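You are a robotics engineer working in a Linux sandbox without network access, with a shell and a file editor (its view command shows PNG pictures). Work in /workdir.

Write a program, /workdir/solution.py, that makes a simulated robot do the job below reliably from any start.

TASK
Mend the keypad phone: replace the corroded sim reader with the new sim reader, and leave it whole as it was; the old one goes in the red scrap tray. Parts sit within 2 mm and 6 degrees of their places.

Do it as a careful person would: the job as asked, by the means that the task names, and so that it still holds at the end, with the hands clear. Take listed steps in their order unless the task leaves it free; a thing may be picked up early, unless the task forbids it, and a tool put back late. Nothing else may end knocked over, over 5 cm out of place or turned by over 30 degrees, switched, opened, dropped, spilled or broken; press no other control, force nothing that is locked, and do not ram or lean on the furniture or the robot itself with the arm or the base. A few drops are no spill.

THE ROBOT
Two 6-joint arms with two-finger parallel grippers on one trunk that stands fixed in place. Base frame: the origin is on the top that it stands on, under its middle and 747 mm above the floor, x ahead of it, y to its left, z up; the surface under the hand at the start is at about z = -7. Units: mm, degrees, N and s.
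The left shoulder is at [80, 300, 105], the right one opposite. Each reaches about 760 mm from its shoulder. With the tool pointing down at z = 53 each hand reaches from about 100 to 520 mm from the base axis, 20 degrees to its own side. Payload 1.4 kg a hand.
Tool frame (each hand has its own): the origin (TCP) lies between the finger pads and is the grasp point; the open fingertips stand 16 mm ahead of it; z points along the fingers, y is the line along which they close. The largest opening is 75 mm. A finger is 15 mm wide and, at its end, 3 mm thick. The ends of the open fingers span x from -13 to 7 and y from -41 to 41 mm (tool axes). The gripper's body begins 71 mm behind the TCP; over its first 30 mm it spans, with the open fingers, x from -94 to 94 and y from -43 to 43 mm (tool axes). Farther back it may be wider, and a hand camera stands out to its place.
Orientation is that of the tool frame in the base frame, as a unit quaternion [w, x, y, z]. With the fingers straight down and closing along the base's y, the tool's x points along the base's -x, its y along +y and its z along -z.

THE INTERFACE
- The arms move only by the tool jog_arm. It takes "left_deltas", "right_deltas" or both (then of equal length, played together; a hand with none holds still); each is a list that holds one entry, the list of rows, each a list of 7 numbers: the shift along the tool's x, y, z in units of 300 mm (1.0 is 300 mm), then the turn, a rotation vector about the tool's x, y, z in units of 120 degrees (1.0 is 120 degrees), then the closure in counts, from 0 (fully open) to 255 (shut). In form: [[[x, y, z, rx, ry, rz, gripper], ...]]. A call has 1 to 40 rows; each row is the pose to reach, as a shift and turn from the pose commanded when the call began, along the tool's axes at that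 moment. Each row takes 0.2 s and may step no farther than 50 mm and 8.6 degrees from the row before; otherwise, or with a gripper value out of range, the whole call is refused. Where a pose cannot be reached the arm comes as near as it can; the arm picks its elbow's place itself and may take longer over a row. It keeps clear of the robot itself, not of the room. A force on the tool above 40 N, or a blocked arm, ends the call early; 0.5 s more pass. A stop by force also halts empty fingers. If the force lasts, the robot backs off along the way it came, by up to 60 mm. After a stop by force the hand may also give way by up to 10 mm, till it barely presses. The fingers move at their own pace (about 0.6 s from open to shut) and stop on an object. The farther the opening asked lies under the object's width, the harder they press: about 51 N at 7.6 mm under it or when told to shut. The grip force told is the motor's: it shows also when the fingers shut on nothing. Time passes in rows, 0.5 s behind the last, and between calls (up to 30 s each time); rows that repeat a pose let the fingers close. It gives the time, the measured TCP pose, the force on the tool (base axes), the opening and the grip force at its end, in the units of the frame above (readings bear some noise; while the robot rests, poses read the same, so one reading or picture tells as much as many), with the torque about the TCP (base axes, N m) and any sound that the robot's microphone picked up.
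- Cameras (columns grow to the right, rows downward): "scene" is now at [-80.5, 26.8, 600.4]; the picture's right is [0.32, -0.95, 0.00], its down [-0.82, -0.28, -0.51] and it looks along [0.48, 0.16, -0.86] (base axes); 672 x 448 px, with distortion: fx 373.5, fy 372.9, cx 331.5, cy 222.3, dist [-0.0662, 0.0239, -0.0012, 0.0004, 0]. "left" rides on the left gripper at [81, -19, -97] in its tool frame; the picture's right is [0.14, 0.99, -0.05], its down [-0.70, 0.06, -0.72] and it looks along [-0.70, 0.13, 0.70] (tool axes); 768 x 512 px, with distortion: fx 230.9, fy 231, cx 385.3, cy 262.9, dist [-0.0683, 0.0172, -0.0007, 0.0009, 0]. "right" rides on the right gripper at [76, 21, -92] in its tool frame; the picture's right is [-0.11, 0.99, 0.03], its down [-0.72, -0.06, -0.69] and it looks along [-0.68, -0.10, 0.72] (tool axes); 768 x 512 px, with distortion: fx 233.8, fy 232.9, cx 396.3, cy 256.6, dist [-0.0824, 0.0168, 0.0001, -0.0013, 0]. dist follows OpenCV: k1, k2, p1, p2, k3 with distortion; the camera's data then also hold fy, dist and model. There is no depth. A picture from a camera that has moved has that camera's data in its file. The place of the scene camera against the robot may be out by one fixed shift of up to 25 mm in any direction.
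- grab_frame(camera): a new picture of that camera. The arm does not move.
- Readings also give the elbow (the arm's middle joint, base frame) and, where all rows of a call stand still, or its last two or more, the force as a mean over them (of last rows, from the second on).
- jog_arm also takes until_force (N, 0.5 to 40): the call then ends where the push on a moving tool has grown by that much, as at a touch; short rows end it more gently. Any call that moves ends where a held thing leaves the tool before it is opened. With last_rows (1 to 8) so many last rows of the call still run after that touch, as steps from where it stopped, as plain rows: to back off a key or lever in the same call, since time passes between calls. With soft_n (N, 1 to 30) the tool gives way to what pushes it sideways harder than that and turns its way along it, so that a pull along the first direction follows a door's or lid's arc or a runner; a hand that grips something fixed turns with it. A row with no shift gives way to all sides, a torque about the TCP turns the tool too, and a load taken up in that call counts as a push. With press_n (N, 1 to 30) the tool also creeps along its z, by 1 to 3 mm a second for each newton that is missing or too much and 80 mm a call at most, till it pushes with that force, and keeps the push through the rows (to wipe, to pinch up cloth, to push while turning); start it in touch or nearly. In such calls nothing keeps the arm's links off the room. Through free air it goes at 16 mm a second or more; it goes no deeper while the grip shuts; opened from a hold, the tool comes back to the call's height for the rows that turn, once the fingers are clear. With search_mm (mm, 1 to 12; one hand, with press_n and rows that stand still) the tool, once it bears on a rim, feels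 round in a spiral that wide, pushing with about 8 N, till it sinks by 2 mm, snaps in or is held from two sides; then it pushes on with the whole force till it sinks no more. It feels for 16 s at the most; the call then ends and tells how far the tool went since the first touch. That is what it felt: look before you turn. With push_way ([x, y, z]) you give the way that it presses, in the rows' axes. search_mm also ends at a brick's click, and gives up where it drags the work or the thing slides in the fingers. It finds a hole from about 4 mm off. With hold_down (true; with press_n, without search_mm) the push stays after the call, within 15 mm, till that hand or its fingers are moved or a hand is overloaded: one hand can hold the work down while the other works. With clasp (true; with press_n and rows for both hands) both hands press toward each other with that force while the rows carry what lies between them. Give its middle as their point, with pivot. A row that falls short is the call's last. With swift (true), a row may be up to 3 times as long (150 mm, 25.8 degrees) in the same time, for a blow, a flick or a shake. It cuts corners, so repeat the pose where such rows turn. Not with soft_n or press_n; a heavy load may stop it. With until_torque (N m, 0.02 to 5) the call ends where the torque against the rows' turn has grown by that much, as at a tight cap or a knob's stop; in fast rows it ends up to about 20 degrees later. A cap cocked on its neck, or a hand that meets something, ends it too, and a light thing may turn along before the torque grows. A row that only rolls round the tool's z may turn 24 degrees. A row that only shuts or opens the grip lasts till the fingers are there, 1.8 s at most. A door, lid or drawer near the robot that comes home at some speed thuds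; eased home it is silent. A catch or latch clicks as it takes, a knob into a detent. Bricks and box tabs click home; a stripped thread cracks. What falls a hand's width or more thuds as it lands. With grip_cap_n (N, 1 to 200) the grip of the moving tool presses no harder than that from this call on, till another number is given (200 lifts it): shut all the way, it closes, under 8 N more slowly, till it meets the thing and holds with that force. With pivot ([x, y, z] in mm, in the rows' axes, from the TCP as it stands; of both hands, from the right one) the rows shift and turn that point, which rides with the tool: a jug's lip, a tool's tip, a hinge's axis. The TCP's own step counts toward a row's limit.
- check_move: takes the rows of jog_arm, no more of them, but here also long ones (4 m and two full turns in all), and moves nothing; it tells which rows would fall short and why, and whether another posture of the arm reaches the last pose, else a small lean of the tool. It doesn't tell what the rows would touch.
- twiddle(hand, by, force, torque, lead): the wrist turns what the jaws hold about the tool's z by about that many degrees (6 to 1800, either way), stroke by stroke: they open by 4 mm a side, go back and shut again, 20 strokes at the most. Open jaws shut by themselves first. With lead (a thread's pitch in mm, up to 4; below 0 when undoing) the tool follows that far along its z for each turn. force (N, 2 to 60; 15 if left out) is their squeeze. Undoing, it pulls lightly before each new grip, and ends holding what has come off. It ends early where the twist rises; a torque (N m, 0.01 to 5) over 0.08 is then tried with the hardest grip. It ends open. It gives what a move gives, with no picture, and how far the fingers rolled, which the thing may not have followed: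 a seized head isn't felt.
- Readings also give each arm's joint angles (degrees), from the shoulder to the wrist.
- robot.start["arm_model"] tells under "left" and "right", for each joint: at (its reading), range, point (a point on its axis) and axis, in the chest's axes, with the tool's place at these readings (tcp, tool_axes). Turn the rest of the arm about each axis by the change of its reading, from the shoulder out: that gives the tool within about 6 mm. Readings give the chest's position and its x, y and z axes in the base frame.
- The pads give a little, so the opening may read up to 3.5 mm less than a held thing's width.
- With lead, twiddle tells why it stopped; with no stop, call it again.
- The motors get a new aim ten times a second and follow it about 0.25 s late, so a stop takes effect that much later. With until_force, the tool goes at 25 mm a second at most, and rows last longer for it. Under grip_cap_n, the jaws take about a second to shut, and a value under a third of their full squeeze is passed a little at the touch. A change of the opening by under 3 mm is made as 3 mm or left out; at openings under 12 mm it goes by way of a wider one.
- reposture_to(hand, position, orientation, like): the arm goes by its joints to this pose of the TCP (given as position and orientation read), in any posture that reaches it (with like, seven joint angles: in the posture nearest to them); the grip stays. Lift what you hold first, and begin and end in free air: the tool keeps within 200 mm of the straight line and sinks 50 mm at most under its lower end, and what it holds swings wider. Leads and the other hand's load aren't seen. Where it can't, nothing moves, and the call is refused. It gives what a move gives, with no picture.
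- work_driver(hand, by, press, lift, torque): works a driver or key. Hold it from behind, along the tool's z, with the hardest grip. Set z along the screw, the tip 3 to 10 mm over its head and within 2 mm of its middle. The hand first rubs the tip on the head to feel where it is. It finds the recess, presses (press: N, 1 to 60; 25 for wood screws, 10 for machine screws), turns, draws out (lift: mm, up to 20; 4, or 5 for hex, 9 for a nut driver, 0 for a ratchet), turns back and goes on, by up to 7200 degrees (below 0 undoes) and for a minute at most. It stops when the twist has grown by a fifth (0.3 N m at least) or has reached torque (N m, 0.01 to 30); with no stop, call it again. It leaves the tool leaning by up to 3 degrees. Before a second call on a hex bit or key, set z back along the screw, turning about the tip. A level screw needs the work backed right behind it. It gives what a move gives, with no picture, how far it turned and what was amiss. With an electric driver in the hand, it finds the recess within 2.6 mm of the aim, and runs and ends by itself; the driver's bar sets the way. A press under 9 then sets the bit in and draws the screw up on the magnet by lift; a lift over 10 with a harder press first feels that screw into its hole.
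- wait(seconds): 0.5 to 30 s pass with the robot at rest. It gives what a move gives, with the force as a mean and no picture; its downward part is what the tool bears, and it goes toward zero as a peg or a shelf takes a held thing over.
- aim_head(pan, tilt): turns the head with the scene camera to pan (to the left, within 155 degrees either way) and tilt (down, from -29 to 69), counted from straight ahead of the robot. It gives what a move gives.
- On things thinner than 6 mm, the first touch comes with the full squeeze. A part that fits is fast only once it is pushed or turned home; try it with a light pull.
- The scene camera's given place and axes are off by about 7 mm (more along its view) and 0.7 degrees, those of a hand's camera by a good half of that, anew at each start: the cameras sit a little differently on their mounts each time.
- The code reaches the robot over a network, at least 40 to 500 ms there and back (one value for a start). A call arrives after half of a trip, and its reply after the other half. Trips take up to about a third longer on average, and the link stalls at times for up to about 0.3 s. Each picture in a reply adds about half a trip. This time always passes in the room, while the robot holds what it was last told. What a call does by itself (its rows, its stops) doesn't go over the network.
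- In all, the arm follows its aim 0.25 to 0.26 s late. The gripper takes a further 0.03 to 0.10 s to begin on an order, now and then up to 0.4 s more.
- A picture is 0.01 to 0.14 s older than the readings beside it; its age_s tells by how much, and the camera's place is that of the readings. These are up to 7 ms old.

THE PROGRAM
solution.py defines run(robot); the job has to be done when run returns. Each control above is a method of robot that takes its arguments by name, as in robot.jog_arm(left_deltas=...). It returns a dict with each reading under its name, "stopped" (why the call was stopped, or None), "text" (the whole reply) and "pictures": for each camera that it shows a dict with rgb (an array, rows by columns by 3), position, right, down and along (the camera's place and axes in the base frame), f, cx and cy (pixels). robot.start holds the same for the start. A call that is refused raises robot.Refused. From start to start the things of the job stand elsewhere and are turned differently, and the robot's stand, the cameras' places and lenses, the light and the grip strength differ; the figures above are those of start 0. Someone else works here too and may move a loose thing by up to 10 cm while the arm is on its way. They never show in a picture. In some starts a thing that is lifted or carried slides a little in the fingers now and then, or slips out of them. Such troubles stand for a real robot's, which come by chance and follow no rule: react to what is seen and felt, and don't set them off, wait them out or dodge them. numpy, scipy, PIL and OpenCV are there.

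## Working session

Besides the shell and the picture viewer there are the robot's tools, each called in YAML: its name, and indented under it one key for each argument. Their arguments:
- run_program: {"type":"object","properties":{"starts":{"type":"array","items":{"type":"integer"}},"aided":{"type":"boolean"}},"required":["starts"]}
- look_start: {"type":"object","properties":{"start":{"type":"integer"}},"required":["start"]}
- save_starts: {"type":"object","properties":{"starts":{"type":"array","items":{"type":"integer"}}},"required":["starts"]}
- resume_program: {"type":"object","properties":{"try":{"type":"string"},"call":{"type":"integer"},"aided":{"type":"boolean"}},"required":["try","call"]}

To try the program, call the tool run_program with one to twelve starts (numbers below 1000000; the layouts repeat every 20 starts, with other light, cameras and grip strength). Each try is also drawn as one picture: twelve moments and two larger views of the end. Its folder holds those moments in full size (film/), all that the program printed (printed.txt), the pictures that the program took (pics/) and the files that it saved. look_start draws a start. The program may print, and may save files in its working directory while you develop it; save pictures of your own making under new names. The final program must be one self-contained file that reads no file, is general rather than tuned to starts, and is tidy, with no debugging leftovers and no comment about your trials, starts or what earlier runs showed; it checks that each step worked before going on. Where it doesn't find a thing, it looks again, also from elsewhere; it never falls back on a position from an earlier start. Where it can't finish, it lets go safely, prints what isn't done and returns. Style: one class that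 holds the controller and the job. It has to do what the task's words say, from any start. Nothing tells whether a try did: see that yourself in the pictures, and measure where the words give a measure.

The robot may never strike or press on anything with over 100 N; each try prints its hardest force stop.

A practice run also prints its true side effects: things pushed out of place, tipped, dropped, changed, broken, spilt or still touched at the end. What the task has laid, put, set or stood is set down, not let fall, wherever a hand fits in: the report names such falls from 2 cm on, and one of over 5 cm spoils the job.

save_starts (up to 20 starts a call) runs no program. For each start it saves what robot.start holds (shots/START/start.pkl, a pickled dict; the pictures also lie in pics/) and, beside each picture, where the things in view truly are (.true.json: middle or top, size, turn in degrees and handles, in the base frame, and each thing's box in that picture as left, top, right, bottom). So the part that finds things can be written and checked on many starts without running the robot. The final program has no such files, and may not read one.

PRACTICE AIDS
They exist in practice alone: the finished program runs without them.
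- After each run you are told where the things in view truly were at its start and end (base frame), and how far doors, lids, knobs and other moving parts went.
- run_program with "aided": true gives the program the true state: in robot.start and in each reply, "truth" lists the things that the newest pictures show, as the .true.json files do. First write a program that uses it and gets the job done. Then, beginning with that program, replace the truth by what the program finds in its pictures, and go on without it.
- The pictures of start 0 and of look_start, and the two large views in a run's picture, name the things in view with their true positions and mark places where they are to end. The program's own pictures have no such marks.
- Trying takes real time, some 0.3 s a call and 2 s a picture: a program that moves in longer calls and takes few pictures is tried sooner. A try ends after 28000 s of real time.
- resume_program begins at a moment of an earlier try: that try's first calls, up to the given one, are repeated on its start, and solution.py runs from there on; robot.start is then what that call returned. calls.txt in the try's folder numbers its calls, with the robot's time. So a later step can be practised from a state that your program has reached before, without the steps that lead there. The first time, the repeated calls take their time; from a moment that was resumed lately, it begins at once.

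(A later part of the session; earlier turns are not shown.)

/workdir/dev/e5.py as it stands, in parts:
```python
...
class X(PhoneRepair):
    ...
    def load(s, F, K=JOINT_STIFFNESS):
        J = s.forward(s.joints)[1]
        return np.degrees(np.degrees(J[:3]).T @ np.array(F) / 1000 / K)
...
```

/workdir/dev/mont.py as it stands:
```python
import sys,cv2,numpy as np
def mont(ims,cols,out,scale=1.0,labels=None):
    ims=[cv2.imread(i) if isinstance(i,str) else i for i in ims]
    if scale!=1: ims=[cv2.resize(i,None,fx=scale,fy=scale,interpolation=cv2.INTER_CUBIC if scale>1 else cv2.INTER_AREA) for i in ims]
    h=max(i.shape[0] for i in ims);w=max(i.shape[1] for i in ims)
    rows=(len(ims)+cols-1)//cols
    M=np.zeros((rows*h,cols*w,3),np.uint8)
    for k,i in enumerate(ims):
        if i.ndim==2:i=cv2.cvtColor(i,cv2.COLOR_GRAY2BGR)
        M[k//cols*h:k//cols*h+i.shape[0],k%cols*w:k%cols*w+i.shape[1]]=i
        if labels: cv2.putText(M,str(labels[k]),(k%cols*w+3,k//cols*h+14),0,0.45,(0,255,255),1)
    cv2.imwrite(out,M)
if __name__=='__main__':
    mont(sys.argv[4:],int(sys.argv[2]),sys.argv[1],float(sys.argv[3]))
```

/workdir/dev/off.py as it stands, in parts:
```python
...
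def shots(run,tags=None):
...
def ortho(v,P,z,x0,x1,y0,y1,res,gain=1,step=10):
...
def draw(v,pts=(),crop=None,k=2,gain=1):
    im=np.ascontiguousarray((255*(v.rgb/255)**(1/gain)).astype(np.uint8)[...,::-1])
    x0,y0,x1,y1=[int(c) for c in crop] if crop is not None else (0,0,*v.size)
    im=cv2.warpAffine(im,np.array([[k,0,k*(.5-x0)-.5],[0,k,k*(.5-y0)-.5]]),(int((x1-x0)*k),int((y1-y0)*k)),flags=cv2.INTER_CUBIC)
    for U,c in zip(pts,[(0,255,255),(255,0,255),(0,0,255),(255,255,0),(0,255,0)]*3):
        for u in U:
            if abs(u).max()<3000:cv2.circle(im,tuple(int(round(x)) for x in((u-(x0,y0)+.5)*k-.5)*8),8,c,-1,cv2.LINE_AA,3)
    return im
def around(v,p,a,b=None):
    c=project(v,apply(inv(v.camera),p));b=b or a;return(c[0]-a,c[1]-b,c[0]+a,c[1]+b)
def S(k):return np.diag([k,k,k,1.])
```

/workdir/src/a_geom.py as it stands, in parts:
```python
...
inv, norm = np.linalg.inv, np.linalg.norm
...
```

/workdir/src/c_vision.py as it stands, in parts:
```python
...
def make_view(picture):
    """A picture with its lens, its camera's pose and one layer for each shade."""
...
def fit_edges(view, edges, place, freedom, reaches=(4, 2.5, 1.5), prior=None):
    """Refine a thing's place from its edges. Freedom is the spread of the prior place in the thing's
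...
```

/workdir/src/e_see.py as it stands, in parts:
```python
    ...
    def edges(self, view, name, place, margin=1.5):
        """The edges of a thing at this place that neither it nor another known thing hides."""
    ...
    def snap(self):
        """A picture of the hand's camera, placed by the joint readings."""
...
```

```bash
cd /workdir && cat dev/e5.py dev/e6r.py dev/off.py
```

```text
SHAPES['closed'] = SHAPES['vice'][:4] + [Slab(0, 0, 54.8, 23.8, 9.3, COVER_SEAT, COVER_SEAT + 12, 'teal'), Slab(0, 0, 53, 22, 9, 8, 26, None)]
FINE = (.35, .35, .4, .4, .4, .4); MID = (1, 1, 1, .6, .6, .6)
class X(PhoneRepair):
    def rel(s): return numbers(inv(s.places['vice']) @ s.hand)
    def say(s, *a): print(len(s.robot.log) - 1, *a, 'hand', s.rel(), 'F', s.reply['left_ft_force'], 'w', s.opening, s.reply['left_grasp_force'])
    def look(s, name='closed', tag=''):
        s.robot.tag = tag; v = s.snap(); P = s.places['vice']; before = s.hand
        p, sh = fit_edges(v, s.edges(v, name, P), P, np.array([3, 3, 3, .5, .5, .5]), (6, 4, 2.5, 1.5))
        if sh > .5: s.bench = P @ inv(p) @ s.bench; v.camera = s.hand @ s.mount
        s.say('look', tag, 'share %.2f' % sh, 'corr', gap(before, s.hand)); return v
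    def begin(s):
        c = s.robot.truth['teal back cover']; P = pose(*c['centre'][:2], c['centre'][2] - 32, rz=c['yaw'] + 90); s.places['vice'] = P
        s.glide(P @ pose(-25, 0, 95, ry=-12)); s.feel_slack(); print('slack', s.slack)
        obs = []
        for k, g in enumerate([pose(-10, 0, 110, ry=-14), pose(-40, 50, 75, rz=-25), pose(-40, -35, 70, rz=25), pose(-30, 0, 65, rx=-15), pose(-10, 0, 52)]):
            if s.joints_for(P @ g) is None: print('skip', k); continue
            s.glide(P @ g); s.robot.tag = 'cal'; v = s.snap()
            if k == 0: print('mount', s.calibrate_mount(v), numbers(s.mount))
            p = P
            p, sc = search_edges(v, s.edges(v, 'closed', p), p, level_shifts(30 if k == 0 else 8, 2), span(6, 2), 3)
            for r in ((10, 7, 4), (3, 2, 1.5)): p, sh = fit_edges(v, s.edges(v, 'closed', p), p, np.array([20, 20, 20, 5, 5, 5]), r)
            print('cal', sc, sh, numbers(inv(P) @ p)); obs.append((s.joints, inv(v.camera) @ p))
            s.bench = P @ inv(p) @ s.bench
        def f(x):
            r = []
            for q, m in obs:
                m = frame(m[:3, :3], m[:3, 3] * (1 + x[12] / 100))
                r.append(gap(pose(*x[:6]) @ s.forward(q + x[6:12])[0], P @ inv(m) @ inv(s.mount)) / [.4, .4, .4, .2, .2, .2])
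            return np.r_[np.ravel(r), x / np.r_[20, 20, 20, .5, .5, 3, [1.5] * 6, 4]]
        o = least_squares(f, np.zeros(13)); x = o.x; print('kin', x, np.std(o.fun[:-13]))
        s.bench = pose(*x[:6]); s.offsets = x[6:12]; s.scale = 1 + x[12] / 100
        return P
    def load(s, F, K=JOINT_STIFFNESS):
        J = s.forward(s.joints)[1]
        return np.degrees(np.degrees(J[:3]).T @ np.array(F) / 1000 / K)
    def go(s, G, name, tol=(.3, .3, .4, .6, .6, .4)):
        for k in range(4):
            s.settle(G, tol); s.look(name, 'go')
            if norm(gap(s.hand, G) / tol) < 1.8: break
    def touch(s, name, most=8):
        q0 = s.joints; dq = np.linalg.solve(s.forward(q0)[1], [0, 0, -1, 0, 0, 0]); z0 = s.hand[2, 3]
        for z in np.arange(2, most + 5, 1.5):
            s.drive([q0 + s.droop + np.sign(dq) * (abs(dq) > .03) * s.slack + dq * z])
            if z - (z0 - s.hand[2, 3]) > 3: break
        s.look(name, 'touch')
    def pull(s):
        q0 = s.joints; z0 = s.hand[2, 3]
        for F in range(6, 40, 3):
            s.robot.tag = 'pull'; s.drive([q0 + s.droop + s.load([0, 0, F])]); s.say('pull', F)
            if s.hand[2, 3] > z0 + 6: break
    def push(s, Fs):
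        q0 = s.joints
        for F in Fs:
            s.robot.tag = 'push'; s.drive([q0 + s.droop + s.load([0, 0, -F])] * 2); s.say('push', F)
    def park(s, K, z, w):
        h = s.hand[2, 3] - K[2, 3]
        s.glide(K @ pose(z=h)); s.glide(K @ pose(z=z + 4)); s.touch('vice'); s.set_opening(w); s.glide(K @ pose(z=25)); s.robot.tag = 'parked'; s.snap(); s.glide(K @ pose(z=60))
    def survey(s, tag, z):
        P = s.places['vice']; s.set_opening(75)
        for g in [pose(-10, 0, z), pose(30, 0, z), pose(-10, 10, z + 3, rz=-50), pose(-20, -10, z + 3, rz=40), pose(-40, 0, z)]:
            if s.joints_for(P @ g) is not None: s.glide(P @ g); s.look('vice', tag)
def run(robot):
    t = Tap(robot); s = X(t); t.job = s
    try:
        P = s.begin(); k = s.scale = {303: .9935, 222: .972, 305: .9715}[int(P[0, 3])]; top = (COVER_SEAT + 12) * k
        K, B = [pose(*p, P[2, 3]) for p in {303: [(200, -10), (370, 200)], 222: [(250, 120), (320, 320)], 305: [(340, 130), (250, 60)]}[int(P[0, 3])]]
        s.set_opening(20); s.go(P @ pose(z=top + 4), 'closed'); s.touch('closed')
        s.glide(P @ pose(z=top + 8)); s.set_opening(60); s.go(P @ pose(z=top - 7), 'closed')
        s.set_opening(0, 30); s.say('grip'); s.pull()
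        s.glide(P @ pose(z=top + 25)); s.park(K, 5, 60)
        s.glide(P @ pose(z=60)); s.survey('open', 45)
        s.set_opening(40); s.go(P @ pose(-13 * k, 0, 42 * k), 'vice'); s.go(P @ pose(-13 * k, 0, 33 * k), 'vice')
        s.set_opening(0, 30); s.look('vice', 'grip'); s.pull()
        s.glide(P @ pose(z=60)); s.look('vice', 'held'); s.park(B, 1.5, 45)
        s.glide(P @ pose(z=60)); s.survey('reader', 45)
        c = [v for n, v in t.truth.items() if 'corr' in n][0]; print(c); R = apply(inv(P), c['centre']); print(R)
        s.set_opening(27); s.go(P @ pose(R[0], R[1], 38 * k), 'vice'); s.go(P @ pose(R[0], R[1], R[2] + 2), 'vice'); s.touch('vice')
        s.set_opening(0, 30); s.look('vice', 'grip'); s.pull()
        s.glide(P @ pose(z=55)); s.look('vice', 'held')
        for g in [pose(-10, 0, 45), pose(30, 0, 45), pose(10, -10, 48, rz=-50), pose(10, 10, 48, rz=40)]:
            if s.joints_for(P @ g) is not None: s.glide(P @ g); s.look('vice', 'empty')
        print([v for k, v in t.truth.items() if 'batt' in k or 'corr' in k or 'cover' in k])
    finally:
        t.save()
"""offline access to logged runs"""
import sys,glob,pickle,os
os.environ.setdefault('OMP_NUM_THREADS','1')
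sys.path.insert(0,'/workdir/dev')
for _f in sorted(glob.glob('/workdir/src/*.py')): pass
exec(''.join(open(f).read() for f in sorted(glob.glob('/workdir/src/*.py'))))
from mont import mont
np.set_printoptions(precision=2,suppress=True,linewidth=200)
class Fake:
    def __init__(s,start):s.start=start
    def grab_frame(s,camera):return s.pic
def shots(run,tags=None):
    log=pickle.load(open(f'/workdir/runs/{run}/log.pkl','rb'));out=[];truth={}
    for i,(tag,r) in enumerate(log):
        if 'left_position' in r:last=r
        for t in r.get('truth') or []:truth[t['name']]=t
        if r.get('call')=='grab_frame' and 'left' in r['pictures'] and (tags is None or (i in tags if isinstance(tags,(list,range)) else tag.startswith(tags))):
            j=PhoneRepair.__new__(PhoneRepair);j.robot=Fake(log[0][1]);j.robot.pic=r;vars(j).update(pickle.loads(r['state']));j.reply=last;j.tag=tag;j.i=i;j.truth=dict(truth);j.run_name=run
            out.append(j)
    return out
def ortho(v,P,z,x0,x1,y0,y1,res,gain=1,step=10):
    xs=np.arange(x0,x1,1/res);ys=np.arange(y1,y0,-1/res);G=np.stack([*np.meshgrid(xs,ys),np.full((len(ys),len(xs)),z)],-1)
    im=np.ascontiguousarray(np.clip(255*(np.maximum(sample(v.rgb,project(v,apply(inv(v.camera)@P,G))),0)/255)**(1/gain),0,255).astype(np.uint8)[...,::-1])
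    if step:
      for x in np.arange(np.ceil(x0/step)*step,x1,step):
        cv2.putText(im,'%d'%x,(int((x-x0)*res)-8,10),0,.35,(0,255,255))
        for y in np.arange(np.ceil(y0/step)*step,y1,step):
            cv2.circle(im,(int(round((x-x0)*res)),int(round((y1-y)*res))),1,(255,0,255),-1);cv2.putText(im,'%d'%y,(0,int((y1-y)*res)+3),0,.35,(0,255,255))
    return im
def draw(v,pts=(),crop=None,k=2,gain=1):
    im=np.ascontiguousarray((255*(v.rgb/255)**(1/gain)).astype(np.uint8)[...,::-1])
    x0,y0,x1,y1=[int(c) for c in crop] if crop is not None else (0,0,*v.size)
    im=cv2.warpAffine(im,np.array([[k,0,k*(.5-x0)-.5],[0,k,k*(.5-y0)-.5]]),(int((x1-x0)*k),int((y1-y0)*k)),flags=cv2.INTER_CUBIC)
    for U,c in zip(pts,[(0,255,255),(255,0,255),(0,0,255),(255,255,0),(0,255,0)]*3):
        for u in U:
            if abs(u).max()<3000:cv2.circle(im,tuple(int(round(x)) for x in((u-(x0,y0)+.5)*k-.5)*8),8,c,-1,cv2.LINE_AA,3)
    return im
def around(v,p,a,b=None):
    c=project(v,apply(inv(v.camera),p));b=b or a;return(c[0]-a,c[1]-b,c[0]+a,c[1]+b)
def S(k):return np.diag([k,k,k,1.])
```

View /workdir/runs/008_start0/film.png

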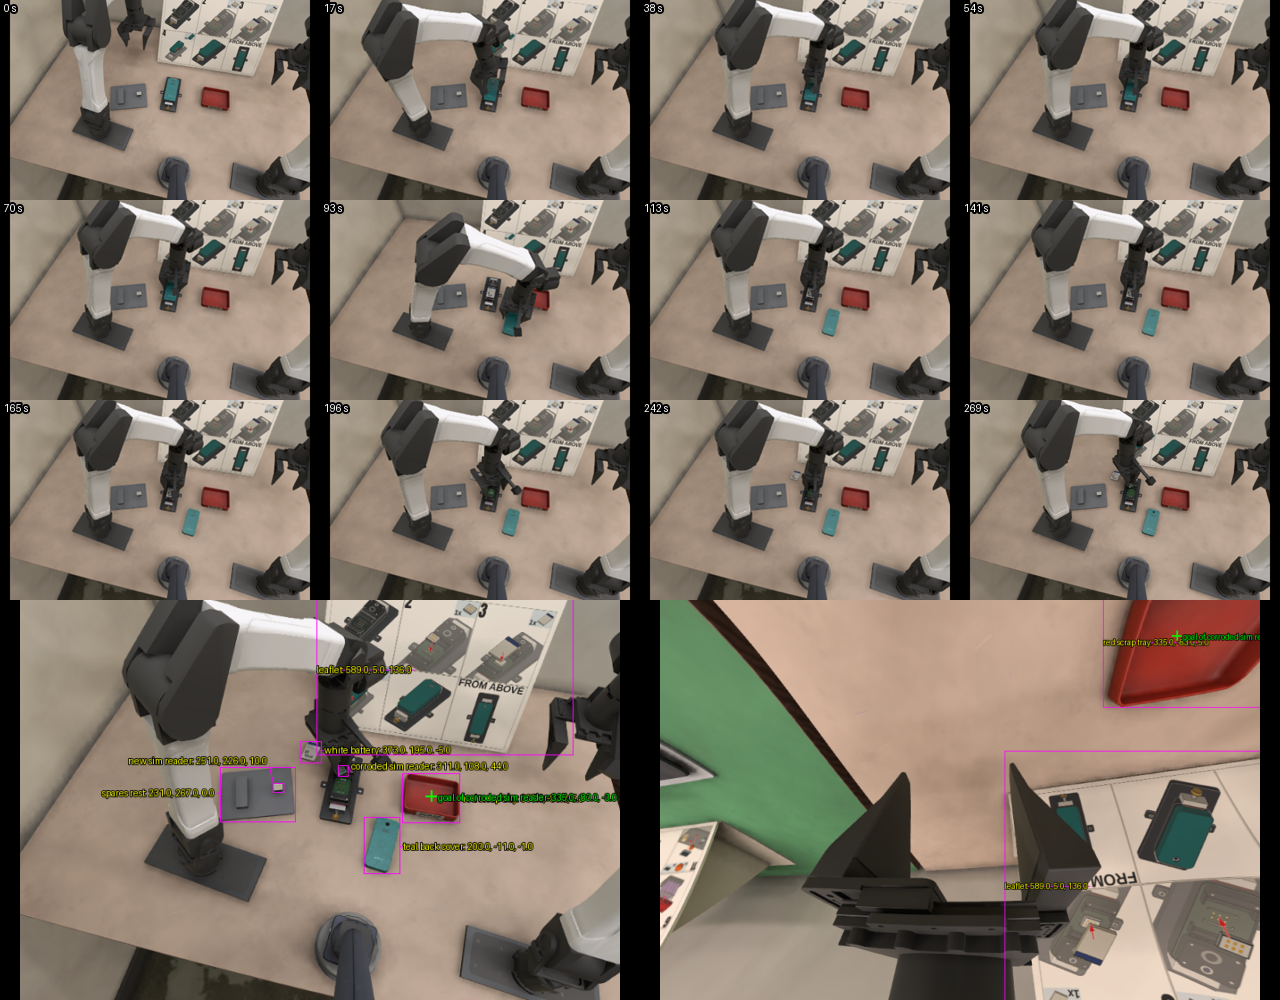

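```bash
cd /workdir && cat dev/mont.py && cat runs/008_start0/printed.txt | cut -c1-220 | tail -130
```

```text
import sys,cv2,numpy as np
def mont(ims,cols,out,scale=1.0,labels=None):
    ims=[cv2.imread(i) if isinstance(i,str) else i for i in ims]
    if scale!=1: ims=[cv2.resize(i,None,fx=scale,fy=scale,interpolation=cv2.INTER_CUBIC if scale>1 else cv2.INTER_AREA) for i in ims]
    h=max(i.shape[0] for i in ims);w=max(i.shape[1] for i in ims)
    rows=(len(ims)+cols-1)//cols
    M=np.zeros((rows*h,cols*w,3),np.uint8)
    for k,i in enumerate(ims):
        if i.ndim==2:i=cv2.cvtColor(i,cv2.COLOR_GRAY2BGR)
        M[k//cols*h:k//cols*h+i.shape[0],k%cols*w:k%cols*w+i.shape[1]]=i
        if labels: cv2.putText(M,str(labels[k]),(k%cols*w+3,k//cols*h+14),0,0.45,(0,255,255),1)
    cv2.imwrite(out,M)
if __name__=='__main__':
    mont(sys.argv[4:],int(sys.argv[2]),sys.argv[1],float(sys.argv[3]))
slack [0.5  0.82 0.84 0.84 0.9  0.6 ]
mount 1.0 [-79.76 -19.99 109.04  96.03 108.11  48.48]
cal 0.9030306935310364 0.8308270676691729 [ 5.55  1.69 -3.2   1.04 -0.56 -1.87]
cal 0.9570845365524292 0.9489795918367347 [-4.12 -2.35 -1.29 -0.51  0.04  0.08]
cal 0.9739617109298706 0.9897435897435898 [ 1.33 -0.78  1.47 -0.05 -0.1  -0.85]
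cal 0.9495314359664917 0.8576923076923076 [ 0.43  1.25 -0.95  0.21  0.06  1.12]
cal 0.9371894001960754 0.9036697247706422 [-1.59 -1.08  0.8   0.19 -0.18 -0.83]
kin [ 2.13  1.71 -4.69  0.78 -0.52  0.87 -0.27  0.02 -0.68  0.57 -1.77  1.02 -0.51] 1.4874814767067592
25 look go share 0.89 corr [ 0.52  0.03 -1.08 -0.3   0.09  0.1 ] hand [ 0.4   0.05 40.58 -0.13 -0.04  0.08] F [-0.9, 1.1, -0.8] w 19.9 0.1
34 look go share 0.87 corr [ 0.03 -0.13 -0.49 -0.03  0.12 -0.13] hand [-0.53 -0.11 40.74 -0.36  0.38 -0.18] F [-1.9, 1.0, -1.2] w 19.9 0.0
43 look go share 0.88 corr [-0.53 -0.39  0.26 -0.08  0.03  0.04] hand [-0.43  0.34 42.16 -0.35  0.12  0.  ] F [0.0, 0.5, -0.6] w 19.9 0.1
51 look go share 0.88 corr [ 0.26  0.68 -0.14  0.1  -0.04  0.02] hand [ 0.51  0.48 41.71 -0.1  -0.25  0.16] F [-0.4, 0.1, -2.0] w 19.9 0.0
55 look touch share 0.87 corr [ 0.39 -0.15  0.35 -0.05 -0.07  0.06] hand [ 3.32 -2.84 40.44 -0.84 -0.89  0.15] F [1.2, -0.3, 2.1] w 19.9 0.2
66 look go share 0.84 corr [-0.42 -0.04 -0.22  0.19 -0.17  0.05] hand [-0.59 -0.9  30.59 -0.1   0.19 -0.16] F [0.2, 0.0, -1.1] w 59.9 0.1
75 look go share 0.87 corr [ 0.05  0.07 -0.01 -0.08  0.06 -0.02] hand [-0.59  0.59 30.58  0.26  0.27  0.04] F [-1.0, 0.2, -0.4] w 59.9 0.0
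84 look go share 0.87 corr [ 0.46  0.24 -0.03 -0.06 -0.    0.06] hand [-0.2   0.5  30.52  0.24  0.17 -0.01] F [0.1, 1.5, 0.2] w 59.9 0.1
86 look go share 0.86 corr [-0.44  0.06 -0.16  0.03  0.06 -0.02] hand [-0.61 -0.09 30.6   0.03  0.23 -0.01] F [1.2, -0.4, -1.1] w 59.9 0.0
87 grip hand [-0.47  0.54 30.39  0.11  0.33 -0.01] F [-0.4, 0.8, -0.3] w 47.0 30.4
88 pull 6 hand [-0.92  0.17 30.78  0.09  0.29 -0.01] F [-0.3, 1.8, -3.2] w 47.0 30.1
89 pull 9 hand [-0.38  0.8  30.92  0.03  0.38  0.1 ] F [-2.6, 2.3, -5.4] w 47.0 29.6
90 pull 12 hand [-0.81  0.35 31.14  0.    0.35  0.09] F [-1.1, 1.0, -6.9] w 47.0 30.0
91 pull 15 hand [-0.62  0.39 31.42 -0.03  0.3   0.01] F [1.1, -0.3, -8.9] w 47.0 29.7
92 pull 18 hand [-1.01  0.65 31.69  0.03  0.37  0.1 ] F [-0.7, 0.7, -12.5] w 47.0 29.3
93 pull 21 hand [-1.14  0.45 31.92 -0.02  0.34  0.08] F [-1.0, 1.0, -14.6] w 47.0 29.6
94 pull 24 hand [-0.78  0.81 32.11 -0.04  0.33  0.06] F [-1.7, 1.3, -16.3] w 47.0 30.0
  ! 95 None ['heard: pop']
95 pull 27 hand [ 10.49 -16.33  75.96  -6.2   -4.57  -0.33] F [0.5, 0.4, -2.6] w 47.0 30.1
101 look touch share 0.97 corr [-1.63  0.09  1.05  0.37  0.   -0.19] hand [-114.92  -99.88   12.92   -0.24   -0.62   -6.82] F [-0.3, 0.3, 2.2] w 47.0 29.4
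109 look open share 0.94 corr [ 2.19 -0.   -1.18  0.06 -0.42  0.22] hand [-9.28 -1.28 43.29  0.14 -0.13 -0.04] F [5.4, -2.6, 0.4] w 75.0 0.0
111 look open share 0.94 corr [-1.68 -1.23 -0.35 -0.01  0.24 -0.29] hand [27.86 -2.61 47.59 -0.5   0.14 -0.09] F [-6.4, 2.8, -2.4] w 75.0 0.1
113 look open share 0.93 corr [ 1.15  2.2   0.36 -0.64  0.04  0.2 ] hand [ -8.41  10.05  48.8   -0.64  -0.49 -49.45] F [4.7, -3.0, 1.5] w 75.0 0.0
115 look open share 0.98 corr [ 0.15 -0.85 -0.69  0.82  0.08  0.47] hand [-18.86 -12.55  48.02   0.42  -0.23  39.79] F [4.9, -1.7, 0.2] w 75.0 0.0
117 look open share 0.93 corr [-0.7   1.05  0.19  0.05 -0.24 -0.51] hand [-39.78  -1.11  46.78  -0.5   -0.62  -0.  ] F [2.7, 0.0, 2.3] w 75.0 0.1
127 look go share 0.92 corr [-0.22 -1.51 -0.17 -0.07 -0.08  0.1 ] hand [-13.14  -2.32  40.98  -0.41  -0.26   0.39] F [0.6, 0.6, -1.1] w 40.0 0.0
136 look go share 0.94 corr [ 0.78  0.03 -0.11 -0.15 -0.22 -0.07] hand [-11.24  -1.39  41.14  -0.35  -0.91  -0.12] F [0.9, 0.0, -1.1] w 40.0 0.0
145 look go share 0.92 corr [-0.61  0.26  0.14  0.15  0.15 -0.07] hand [-13.73   0.57  41.66   0.15  -0.29   0.07] F [-0.1, 1.0, -1.1] w 40.0 0.0
154 look go share 0.93 corr [ 0.16 -0.05  0.1   0.05  0.04  0.12] hand [-13.2   -0.06  41.57   0.01  -0.32  -0.23] F [-0.6, 0.1, -1.0] w 40.0 0.2
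163 look go share 0.95 corr [-0.39 -0.12  0.05 -0.04 -0.05  0.05] hand [-13.94   0.76  32.32   0.46   0.03   0.04] F [-1.3, 2.2, -2.0] w 40.0 0.1
168 look go share 0.94 corr [-0.14 -0.55 -0.16 -0.03  0.12 -0.15] hand [-13.08  -0.58  32.23   0.11  -0.03  -0.25] F [1.5, -0.7, -1.1] w 40.0 0.0
177 look go share 0.94 corr [ 0.41  0.01  0.31 -0.22 -0.14 -0.02] hand [-11.97  -0.04  33.25   0.11  -0.52  -0.03] F [0.3, 0.7, 0.2] w 40.0 0.1
186 look go share 0.95 corr [-0.1   0.57 -0.23  0.16  0.1   0.22] hand [-13.43   1.41  32.18   0.69  -0.13   0.19] F [0.2, 0.7, -1.1] w 40.0 0.1
188 look grip share 0.95 corr [ 0.51  0.   -0.01 -0.09  0.04 -0.02] hand [-13.15  -0.06  32.09   0.21   0.07   0.28] F [-0.7, 1.2, -0.2] w 31.4 29.8
189 pull 6 hand [-13.23  -0.49  32.47   0.09   0.08   0.28] F [-0.1, 1.7, -3.0] w 31.4 29.4
190 pull 9 hand [-13.08  -0.52  32.91   0.05   0.03   0.29] F [-0.4, 1.6, -6.7] w 31.4 29.1
191 pull 12 hand [-13.37  -0.38  33.17   0.06   0.06   0.28] F [-2.8, 2.3, -9.7] w 31.4 29.1
  ! 192 None ['heard: pop']
192 pull 15 hand [-6.68 -9.96 50.51 -2.68 -1.77  0.15] F [-0.1, 0.4, -2.3] w 31.4 29.8
194 look held share 0.82 corr [-1.37 -1.18  0.15  0.09  0.31 -0.36] hand [-2.48 -2.35 59.89 -0.16  0.14 -0.43] F [-5.5, 3.1, -1.3] w 31.4 29.5
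202 look touch share 0.89 corr [ 0.97  0.7  -1.36  0.02  0.    0.28] hand [81.9  86.48  0.96 -0.3  -0.6  -7.24] F [1.4, 0.4, 4.3] w 31.4 29.6
210 look reader share 0.95 corr [ 0.84  0.73  1.25 -0.05 -0.37  0.28] hand [-10.78   0.05  44.63   0.11   0.03  -0.26] F [4.5, -2.9, 0.5] w 74.5 0.1
212 look reader share 0.94 corr [-1.82 -1.41 -0.2   0.03  0.21 -0.55] hand [26.91 -1.91 46.9   0.01 -0.11 -0.7 ] F [-6.2, 2.7, -2.3] w 74.5 0.0
214 look reader share 0.90 corr [ 1.32  2.71 -0.14 -0.56  0.06  0.24] hand [ -8.56   9.54  47.29  -0.56  -0.21 -49.51] F [5.0, -3.7, -0.2] w 74.5 0.0
216 look reader share 1.00 corr [-0.23 -1.54  0.08  0.61  0.12  0.32] hand [-22.15 -15.82  47.58   0.37   0.18  39.25] F [4.4, -2.5, 1.3] w 74.5 0.0
218 look reader share 0.94 corr [-0.54  0.75  0.01  0.15 -0.31 -0.46] hand [-40.21  -1.23  46.7   -0.2   -0.5   -0.01] F [2.0, -1.0, 0.0] w 74.5 0.1
{'name': 'corroded sim reader', 'centre': [290.0, 99.0, 22.0], 'size': [19.0, 16.0, 4.0], 'yaw': -83.0, 'tilt': 0, 'foot_top_z': [20.0, 24.0]}
[-13.15  -0.4   28.  ]
228 look go share 0.93 corr [ 0.08 -0.3  -0.55 -0.16 -0.15  0.14] hand [-13.59  -0.53  36.31  -0.2   -0.58   0.3 ] F [-1.4, 0.9, -2.2] w 26.9 0.1
237 look go share 0.92 corr [-0.08 -0.29  0.14 -0.11 -0.03  0.08] hand [-12.93  -0.83  38.08   0.23   0.1   -0.36] F [-2.1, 1.4, -1.4] w 26.9 0.0
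246 look go share 0.91 corr [ 0.83  0.18 -0.02  0.03  0.09  0.06] hand [-11.34  -1.22  37.72   0.42  -0.21  -0.04] F [0.6, 0.2, -0.7] w 26.9 0.0
255 look go share 0.93 corr [-1.05 -0.4   0.21  0.1   0.04 -0.24] hand [-13.6   -0.65  38.27   0.35   0.37  -0.56] F [-0.8, -0.6, -0.6] w 26.9 0.1
264 look go share 0.94 corr [ 0.59  0.4  -0.18 -0.15 -0.12  0.18] hand [-12.9    0.41  28.99   0.76   0.     0.21] F [0.0, 0.3, -0.6] w 26.9 0.2
273 look go share 0.94 corr [-0.27  0.2  -0.01 -0.05  0.13 -0.  ] hand [-13.37  -0.22  29.53   0.41   0.23   0.02] F [1.2, 1.0, -0.5] w 26.9 0.1
277 look touch share 0.94 corr [0.12 0.24 0.58 0.05 0.   0.03] hand [-12.91  -0.73  28.77   0.31   0.11  -0.01] F [1.0, -1.1, 4.7] w 26.9 0.0
279 look grip share 0.92 corr [ 0.3  -0.19 -0.57  0.04 -0.03  0.02] hand [-12.75  -0.76  28.72   0.29   0.11  -0.05] F [-0.3, 3.3, -2.0] w 23.0 29.2
280 pull 6 hand [-12.85  -0.58  29.14   0.29   0.1   -0.03] F [0.0, 2.7, -3.7] w 22.7 27.1
281 pull 9 hand [-12.81  -0.27  29.4    0.35   0.03  -0.15] F [0.7, 0.5, -0.5] w 21.6 29.8
282 pull 12 hand [-12.61  -0.31  29.51   0.25   0.09  -0.06] F [0.2, -1.0, -2.0] w 21.6 30.0
283 pull 15 hand [-12.21  -0.34  29.58   0.21   0.01  -0.03] F [2.1, -1.0, -4.7] w 21.6 29.5
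284 pull 18 hand [-12.5   -0.13  29.86   0.27   0.08  -0.04] F [0.1, 0.7, -6.1] w 21.6 29.6
285 pull 21 hand [-12.63  -0.2   30.07   0.28   0.1   -0.05] F [0.0, 1.6, -10.0] w 21.6 29.7
286 pull 24 hand [-12.6    0.06  30.65   0.25   0.05  -0.03] F [-0.7, 0.6, -11.9] w 21.6 29.6
287 pull 27 hand [-12.5   -0.17  30.84   0.2    0.01  -0.04] F [1.1, 2.0, -14.5] w 21.6 29.8
288 pull 30 hand [-12.39  -0.21  31.14   0.14  -0.07  -0.04] F [2.2, -0.4, -16.6] w 21.6 29.5
289 pull 33 hand [-12.62  -0.27  31.07   0.11   0.03  -0.02] F [-0.9, 1.6, -18.7] w 21.6 29.4
290 pull 36 hand [-12.53  -0.29  31.26   0.1    0.01  -0.02] F [0.5, 1.2, -21.2] w 21.6 29.7
291 pull 39 hand [-12.54  -0.42  31.53   0.06  -0.02  -0.03] F [0.8, 1.3, -24.1] w 21.6 29.8
293 look held share 0.91 corr [-0.8  -2.82 -1.26 -0.11  0.1  -0.34] hand [-12.49  -0.05  29.11   1.55   2.98  -0.18] F [-10.0, 3.8, -11.7] w 21.6 29.6
295 look empty share 0.94 corr [-0.01  0.4   0.24 -0.    0.   -0.12] hand [-12.61  -0.09  29.07   1.18   1.49  -0.17] F [7.0, -5.0, -1.7] w 21.6 29.6
297 look empty share 0.89 corr [-2.74 -0.66  0.69  0.04  0.33 -0.17] hand [-12.41  -0.09  30.06   1.73   8.8   -0.21] F [-16.4, 0.6, -6.3] w 21.6 29.8
299 look empty share 0.97 corr [ 3.34  2.82  0.02 -0.17 -0.08  0.46] hand [ 13.39  -8.24  46.5    0.13  -0.17 -49.18] F [5.3, -3.5, 1.7] w 18.2 28.9
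301 look empty share 0.98 corr [-0.31 -1.35 -0.02  0.49  0.13  0.13] hand [ 9.64  7.37 48.18  0.44 -0.28 39.47] F [4.4, -3.9, 1.5] w 18.2 29.1
[{'name': 'teal back cover', 'centre': [203.0, -11.0, -1.0], 'size': [48.0, 109.0, 12.0], 'yaw': -90.0, 'tilt': 0, 'foot_top_z': [-7.0, 5.0]}, {'name': 'white battery', 'centre': [373.0, 195.0, -5.0], 'size': [32.0, 51.0
```

```bash
cd /workdir && cat > /tmp/a.py <<'E'
from off import *
ims=[];lab=[]
for run,tag,idx in [('008_start0','open',[0,1]),('008_start6','open',[0,1]),('008_start0','reader',[0,1]),('008_start6','reader',[0,1])]:
    J=shots(run,tag)
    for k in idx:
        j=J[k];v=j.snap();P=j.places['vice']
        p,sh=fit_edges(v,j.edges(v,'vice',P),P,np.array([3,3,3,.5,.5,.5]),(6,4,2.5,1.5))
        ims.append(ortho(v,p@S(j.scale),36.5 if tag=='open' else 31,-62,62,-28,28,6,1.4));lab.append(f'{run} {tag} {j.i}')
mont(ims,2,'/workdir/v/a.png',labels=lab)
E
PYTHONPATH=dev python3 /tmp/a.py
```

```text
Traceback (most recent call last):
  File "/tmp/a.py", line 1, in <module>
    from off import *
  File "/workdir/dev/off.py", line 6, in <module>
    exec(''.join(open(f).read() for f in sorted(glob.glob('/workdir/src/*.py'))))
    ~~~~^^^^^^^^^^^^^^^^^^^^^^^^^^^^^^^^^^^^^^^^^^^^^^^^^^^^^^^^^^^^^^^^^^^^^^^^^
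  File "<string>", line 11, in <module>
ModuleNotFoundError: No module named 'cv2'
```

View /workdir/v/a.png

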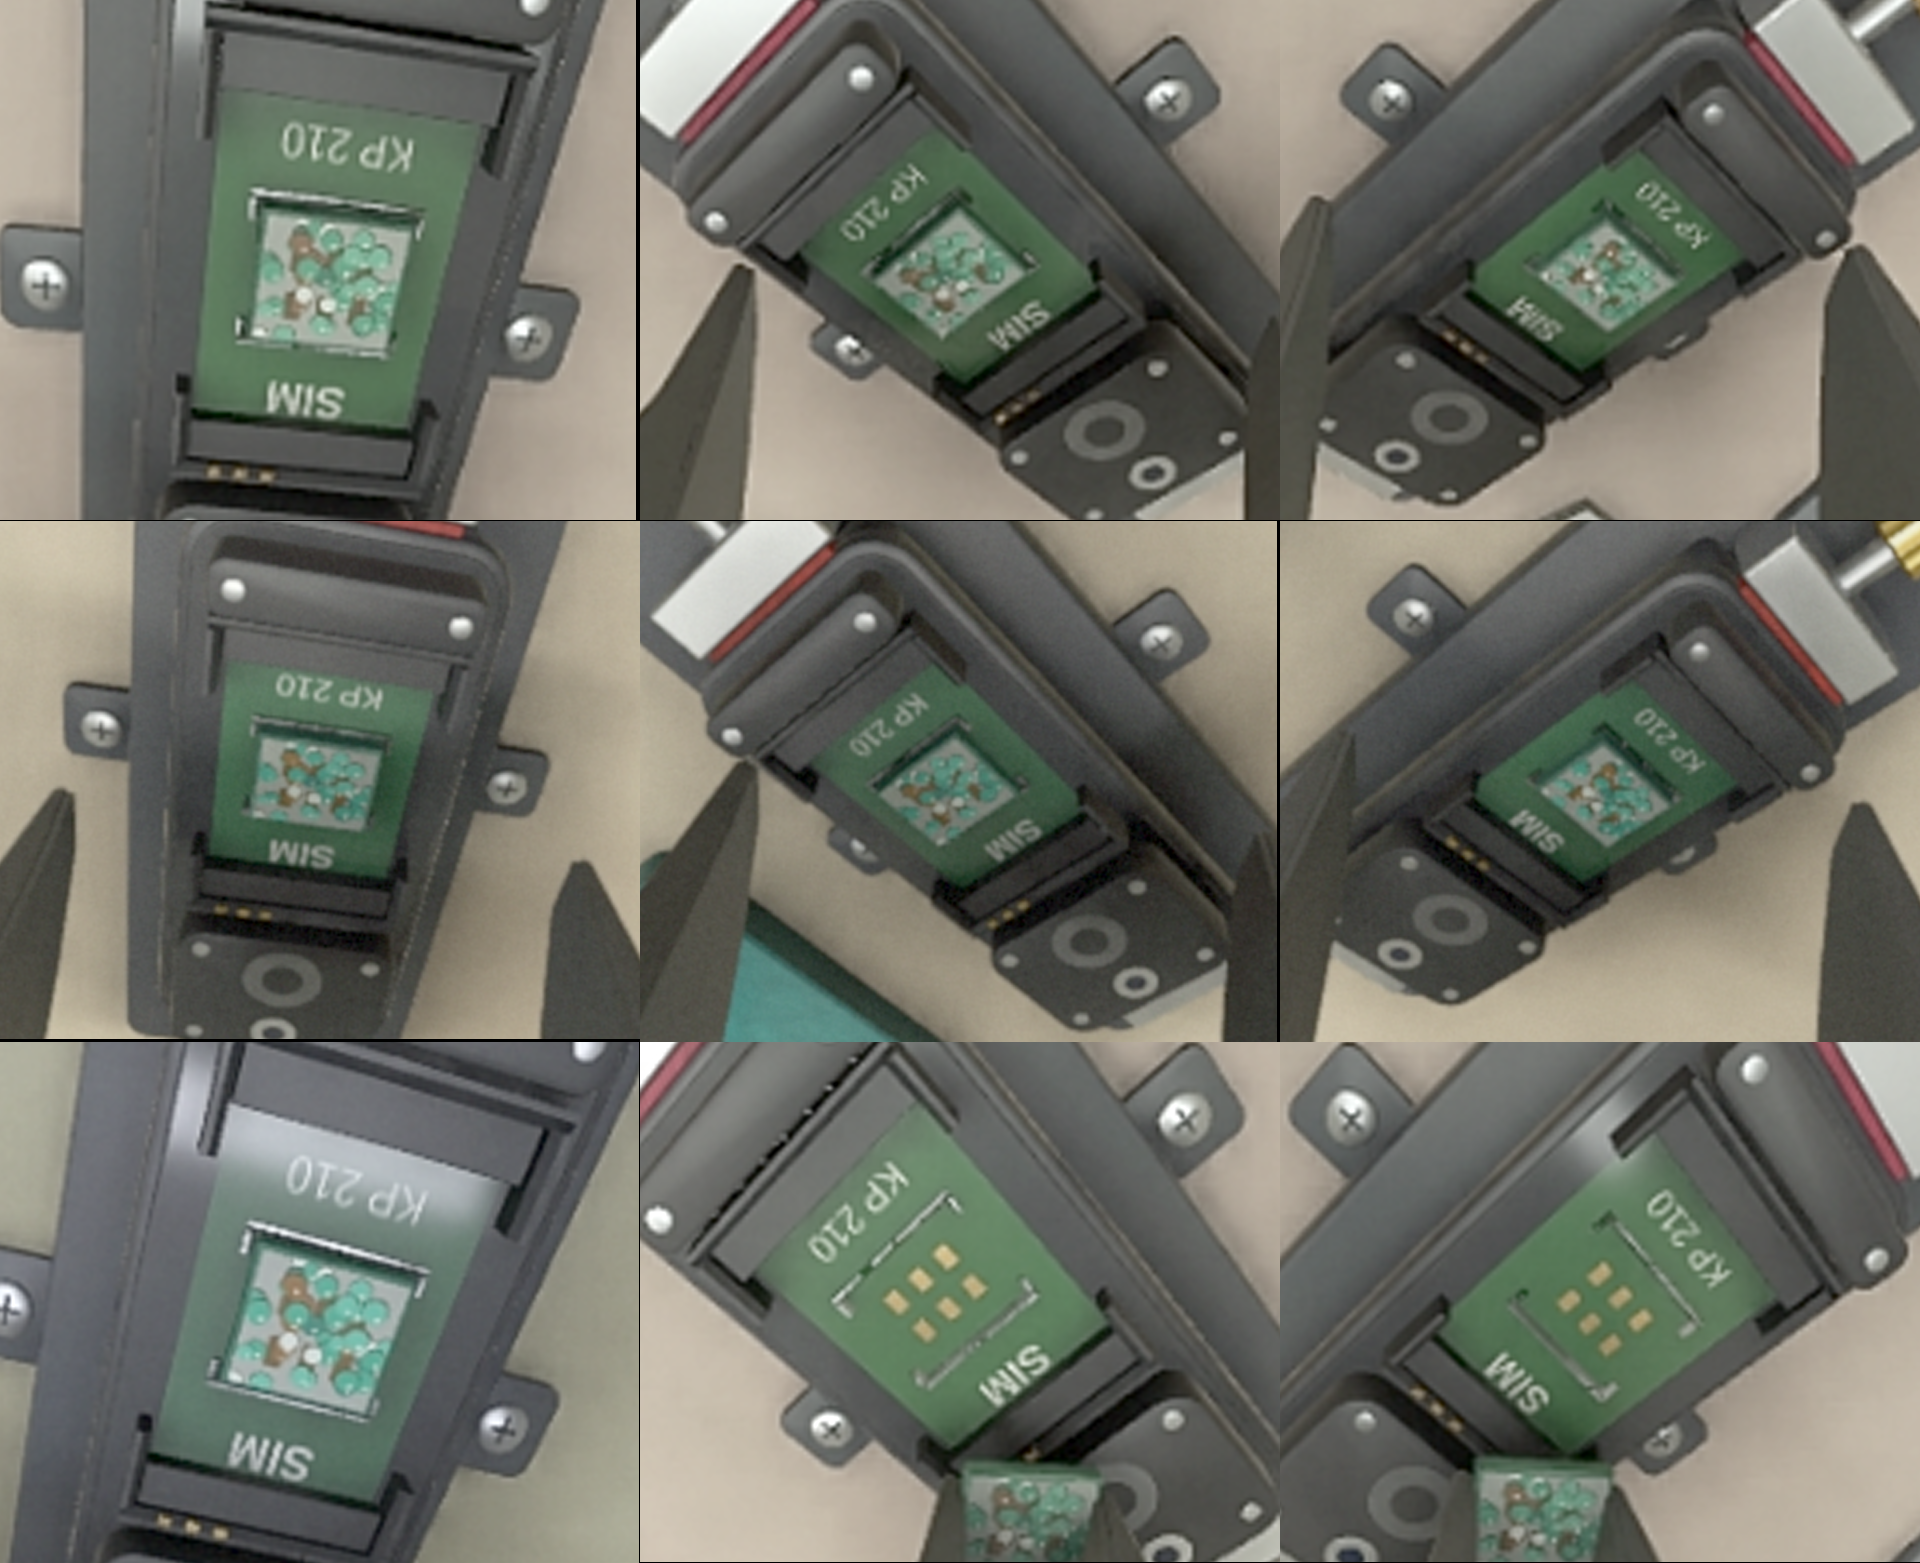

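```bash
cd /workdir && echo $PYTHONPATH && cat > py.sh <<'E'
#!/bin/bash
PYTHONPATH=$PYTHONPATH:/workdir/dev exec python3 "$@"
E
chmod +x py.sh && ./py.sh /tmp/a.py
```

```text
(no output)
```

View /workdir/v/a.png

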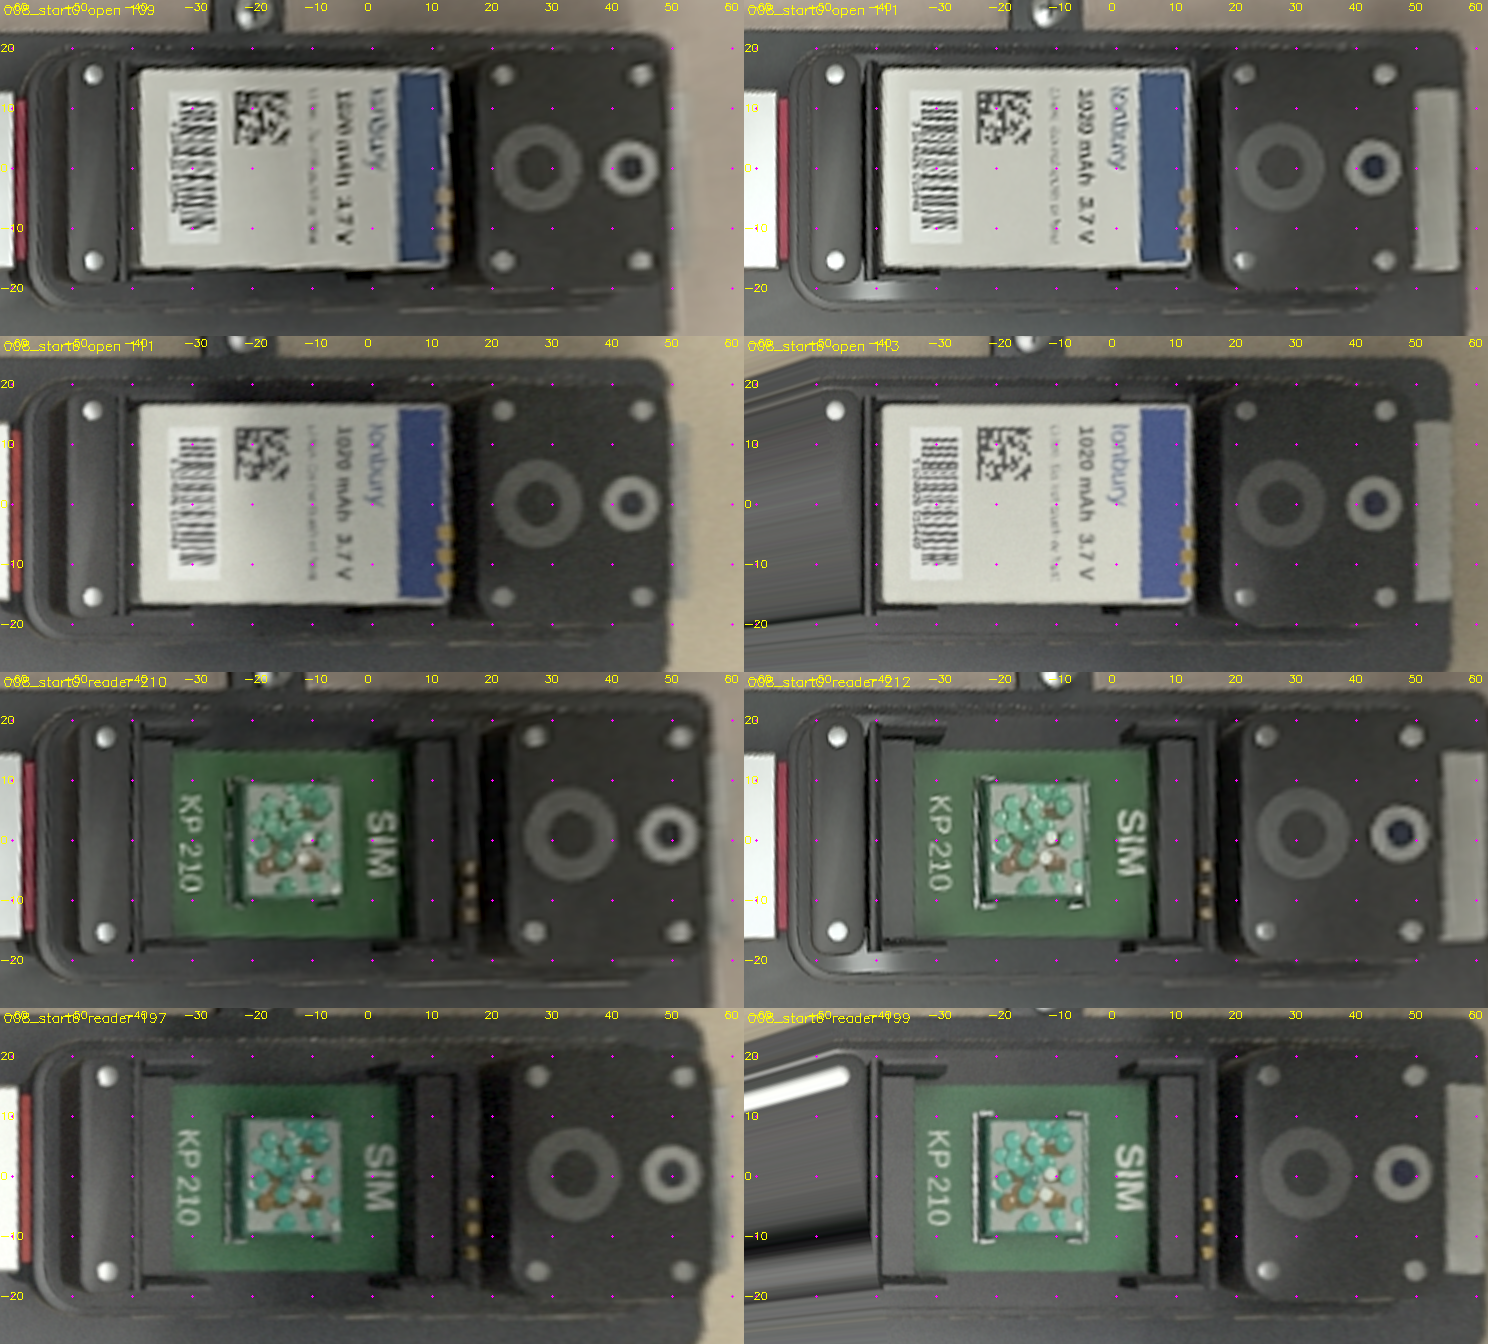

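```bash
cd /workdir && cat > /tmp/b.py <<'E'
from off import *
ims=[];lab=[]
for run in ['003_start0','004_start0','004_start6','004_start9']:
    log=pickle.load(open(f'runs/{run}/log.pkl','rb'))
    c=[]
    for i,e in enumerate(log):
        tag,r=e[0],e[-1] if isinstance(e[-1],dict) else e[1]
        if 'left' in r.get('pictures',{}):
            for t in r.get('truth') or []:
                if t['name']=='new sim reader':
                    v=make_view(r['pictures']['left']);d=norm(v.camera[:3,3]-t['centre']);c.append((d,i,v,t))
    c.sort(key=lambda x:x[0])
    for d,i,v,t in c[:3]:
        a=v.focal[0]*32/d
        ims.append(draw(v,crop=around(v,t['centre'],a),k=200/a));lab.append(f'{run} {i} {d:.0f} {t["yaw"]}')
mont(ims,4,'v/a.png',labels=lab)
import json
for n in range(20):
    for f in glob.glob(f'shots/{n}/**/*scene*.true.json',recursive=True):
        T=json.load(open(f));T=T if isinstance(T,list) else T.get('things',T)
        print(n,[(t['name'][:6],t.get('centre'),t.get('yaw')) for t in T if t['name'] in('new sim reader','spares rest','teal back cover','red scrap tray')])
E
./py.sh /tmp/b.py
```

```text
0 [('new si', [251.0, 226.0, 10.0], -65.0), ('teal b', [303.0, 101.0, 26.0], -83.0), ('spares', [231.0, 267.0, 0.0], -65.0), ('red sc', [335.0, -83.0, 5.0], -83.0)]
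1 [('new si', [253.0, 248.0, 11.0], -115.0), ('teal b', [296.0, 79.0, 25.0], -101.0), ('spares', [273.0, 292.0, 1.0], -115.0), ('red sc', [270.0, -122.0, 5.0], -100.0)]
2 [('new si', [357.0, 164.0, 14.0], -109.0), ('teal b', [333.0, 27.0, 31.0], -89.0), ('spares', [371.0, 206.0, 5.0], -109.0), ('red sc', [347.0, -166.0, 10.0], -74.0)]
3 [('new si', [320.0, 186.0, 12.0], -81.0), ('teal b', [242.0, 7.0, 26.0], -97.0), ('spares', [313.0, 229.0, 2.0], -81.0), ('red sc', [230.0, -178.0, 7.0], -99.0)]
4 [('new si', [307.0, 210.0, 17.0], -87.0), ('teal b', [284.0, 14.0, 32.0], -120.0), ('spares', [305.0, 256.0, 6.0], -87.0), ('red sc', [192.0, -140.0, 11.0], -120.0)]
5 [('new si', [265.0, 133.0, 10.0], -45.0), ('teal b', [319.0, -7.0, 25.0], -79.0), ('red sc', [364.0, -193.0, 6.0], -84.0), ('spares', [235.0, 163.0, 1.0], -45.0)]
6 [('teal b', [222.0, 214.0, 25.0], -88.0), ('red sc', [241.0, 23.0, 5.0], -81.0), ('spares', [219.0, 439.0, 1.0], -100.0)]
7 [('new si', [200.0, 187.0, 10.0], -114.0), ('teal b', [321.0, 34.0, 26.0], -90.0), ('red sc', [333.0, -148.0, 4.0], -97.0), ('spares', [218.0, 228.0, 0.0], -114.0)]
8 [('new si', [236.0, 86.0, 17.0], -55.0), ('teal b', [302.0, -21.0, 32.0], -81.0), ('red sc', [278.0, -128.0, 11.0], -179.0), ('spares', [209.0, 126.0, 7.0], -55.0)]
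9 [('new si', [169.0, 89.0, 14.0], -62.0), ('teal b', [305.0, -40.0, 29.0], -77.0), ('red sc', [359.0, -227.0, 9.0], -72.0), ('spares', [147.0, 130.0, 5.0], -62.0)]
10 [('new si', [180.0, 87.0, 13.0], -111.0), ('teal b', [314.0, -25.0, 29.0], -78.0), ('red sc', [355.0, -200.0, 8.0], -77.0), ('spares', [197.0, 132.0, 3.0], -111.0)]
12 [('new si', [263.0, 142.0, 9.0], -92.0), ('teal b', [307.0, -3.0, 25.0], -76.0), ('red sc', [365.0, -181.0, 2.0], -63.0), ('spares', [265.0, 184.0, -1.0], -92.0)]
13 [('new si', [241.0, 395.0, 14.0], -48.0), ('teal b', [175.0, 186.0, 31.0], -76.0), ('spares', [211.0, 428.0, 4.0], -48.0), ('red sc', [226.0, 3.0, 8.0], -77.0)]
14 [('new si', [253.0, 172.0, 9.0], -81.0), ('teal b', [340.0, -12.0, 24.0], -99.0), ('red sc', [319.0, -193.0, 4.0], -92.0), ('spares', [246.0, 216.0, -1.0], -81.0)]
15 [('new si', [151.0, 96.0, 13.0], -96.0), ('teal b', [300.0, -31.0, 30.0], -76.0), ('red sc', [350.0, -245.0, 8.0], -87.0), ('spares', [157.0, 141.0, 3.0], -96.0)]
16 [('teal b', [304.0, 191.0, 30.0], -89.0), ('spares', [211.0, 413.0, 6.0], -107.0), ('red sc', [319.0, -5.0, 11.0], -92.0)]
17 [('new si', [284.0, 261.0, 11.0], -85.0), ('teal b', [211.0, 100.0, 26.0], -97.0), ('spares', [280.0, 304.0, 2.0], -85.0), ('red sc', [204.0, -85.0, 6.0], -107.0)]
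18 [('new si', [186.0, 151.0, 9.0], -85.0), ('teal b', [276.0, 27.0, 25.0], -101.0), ('red sc', [249.0, -152.0, 5.0], -103.0), ('spares', [183.0, 193.0, 0.0], -85.0)]
19 [('new si', [338.0, 165.0, 9.0], -81.0), ('teal b', [266.0, 55.0, 24.0], -86.0), ('spares', [331.0, 209.0, -1.0], -81.0), ('red sc', [293.0, -132.0, 4.0], -90.0)]
```

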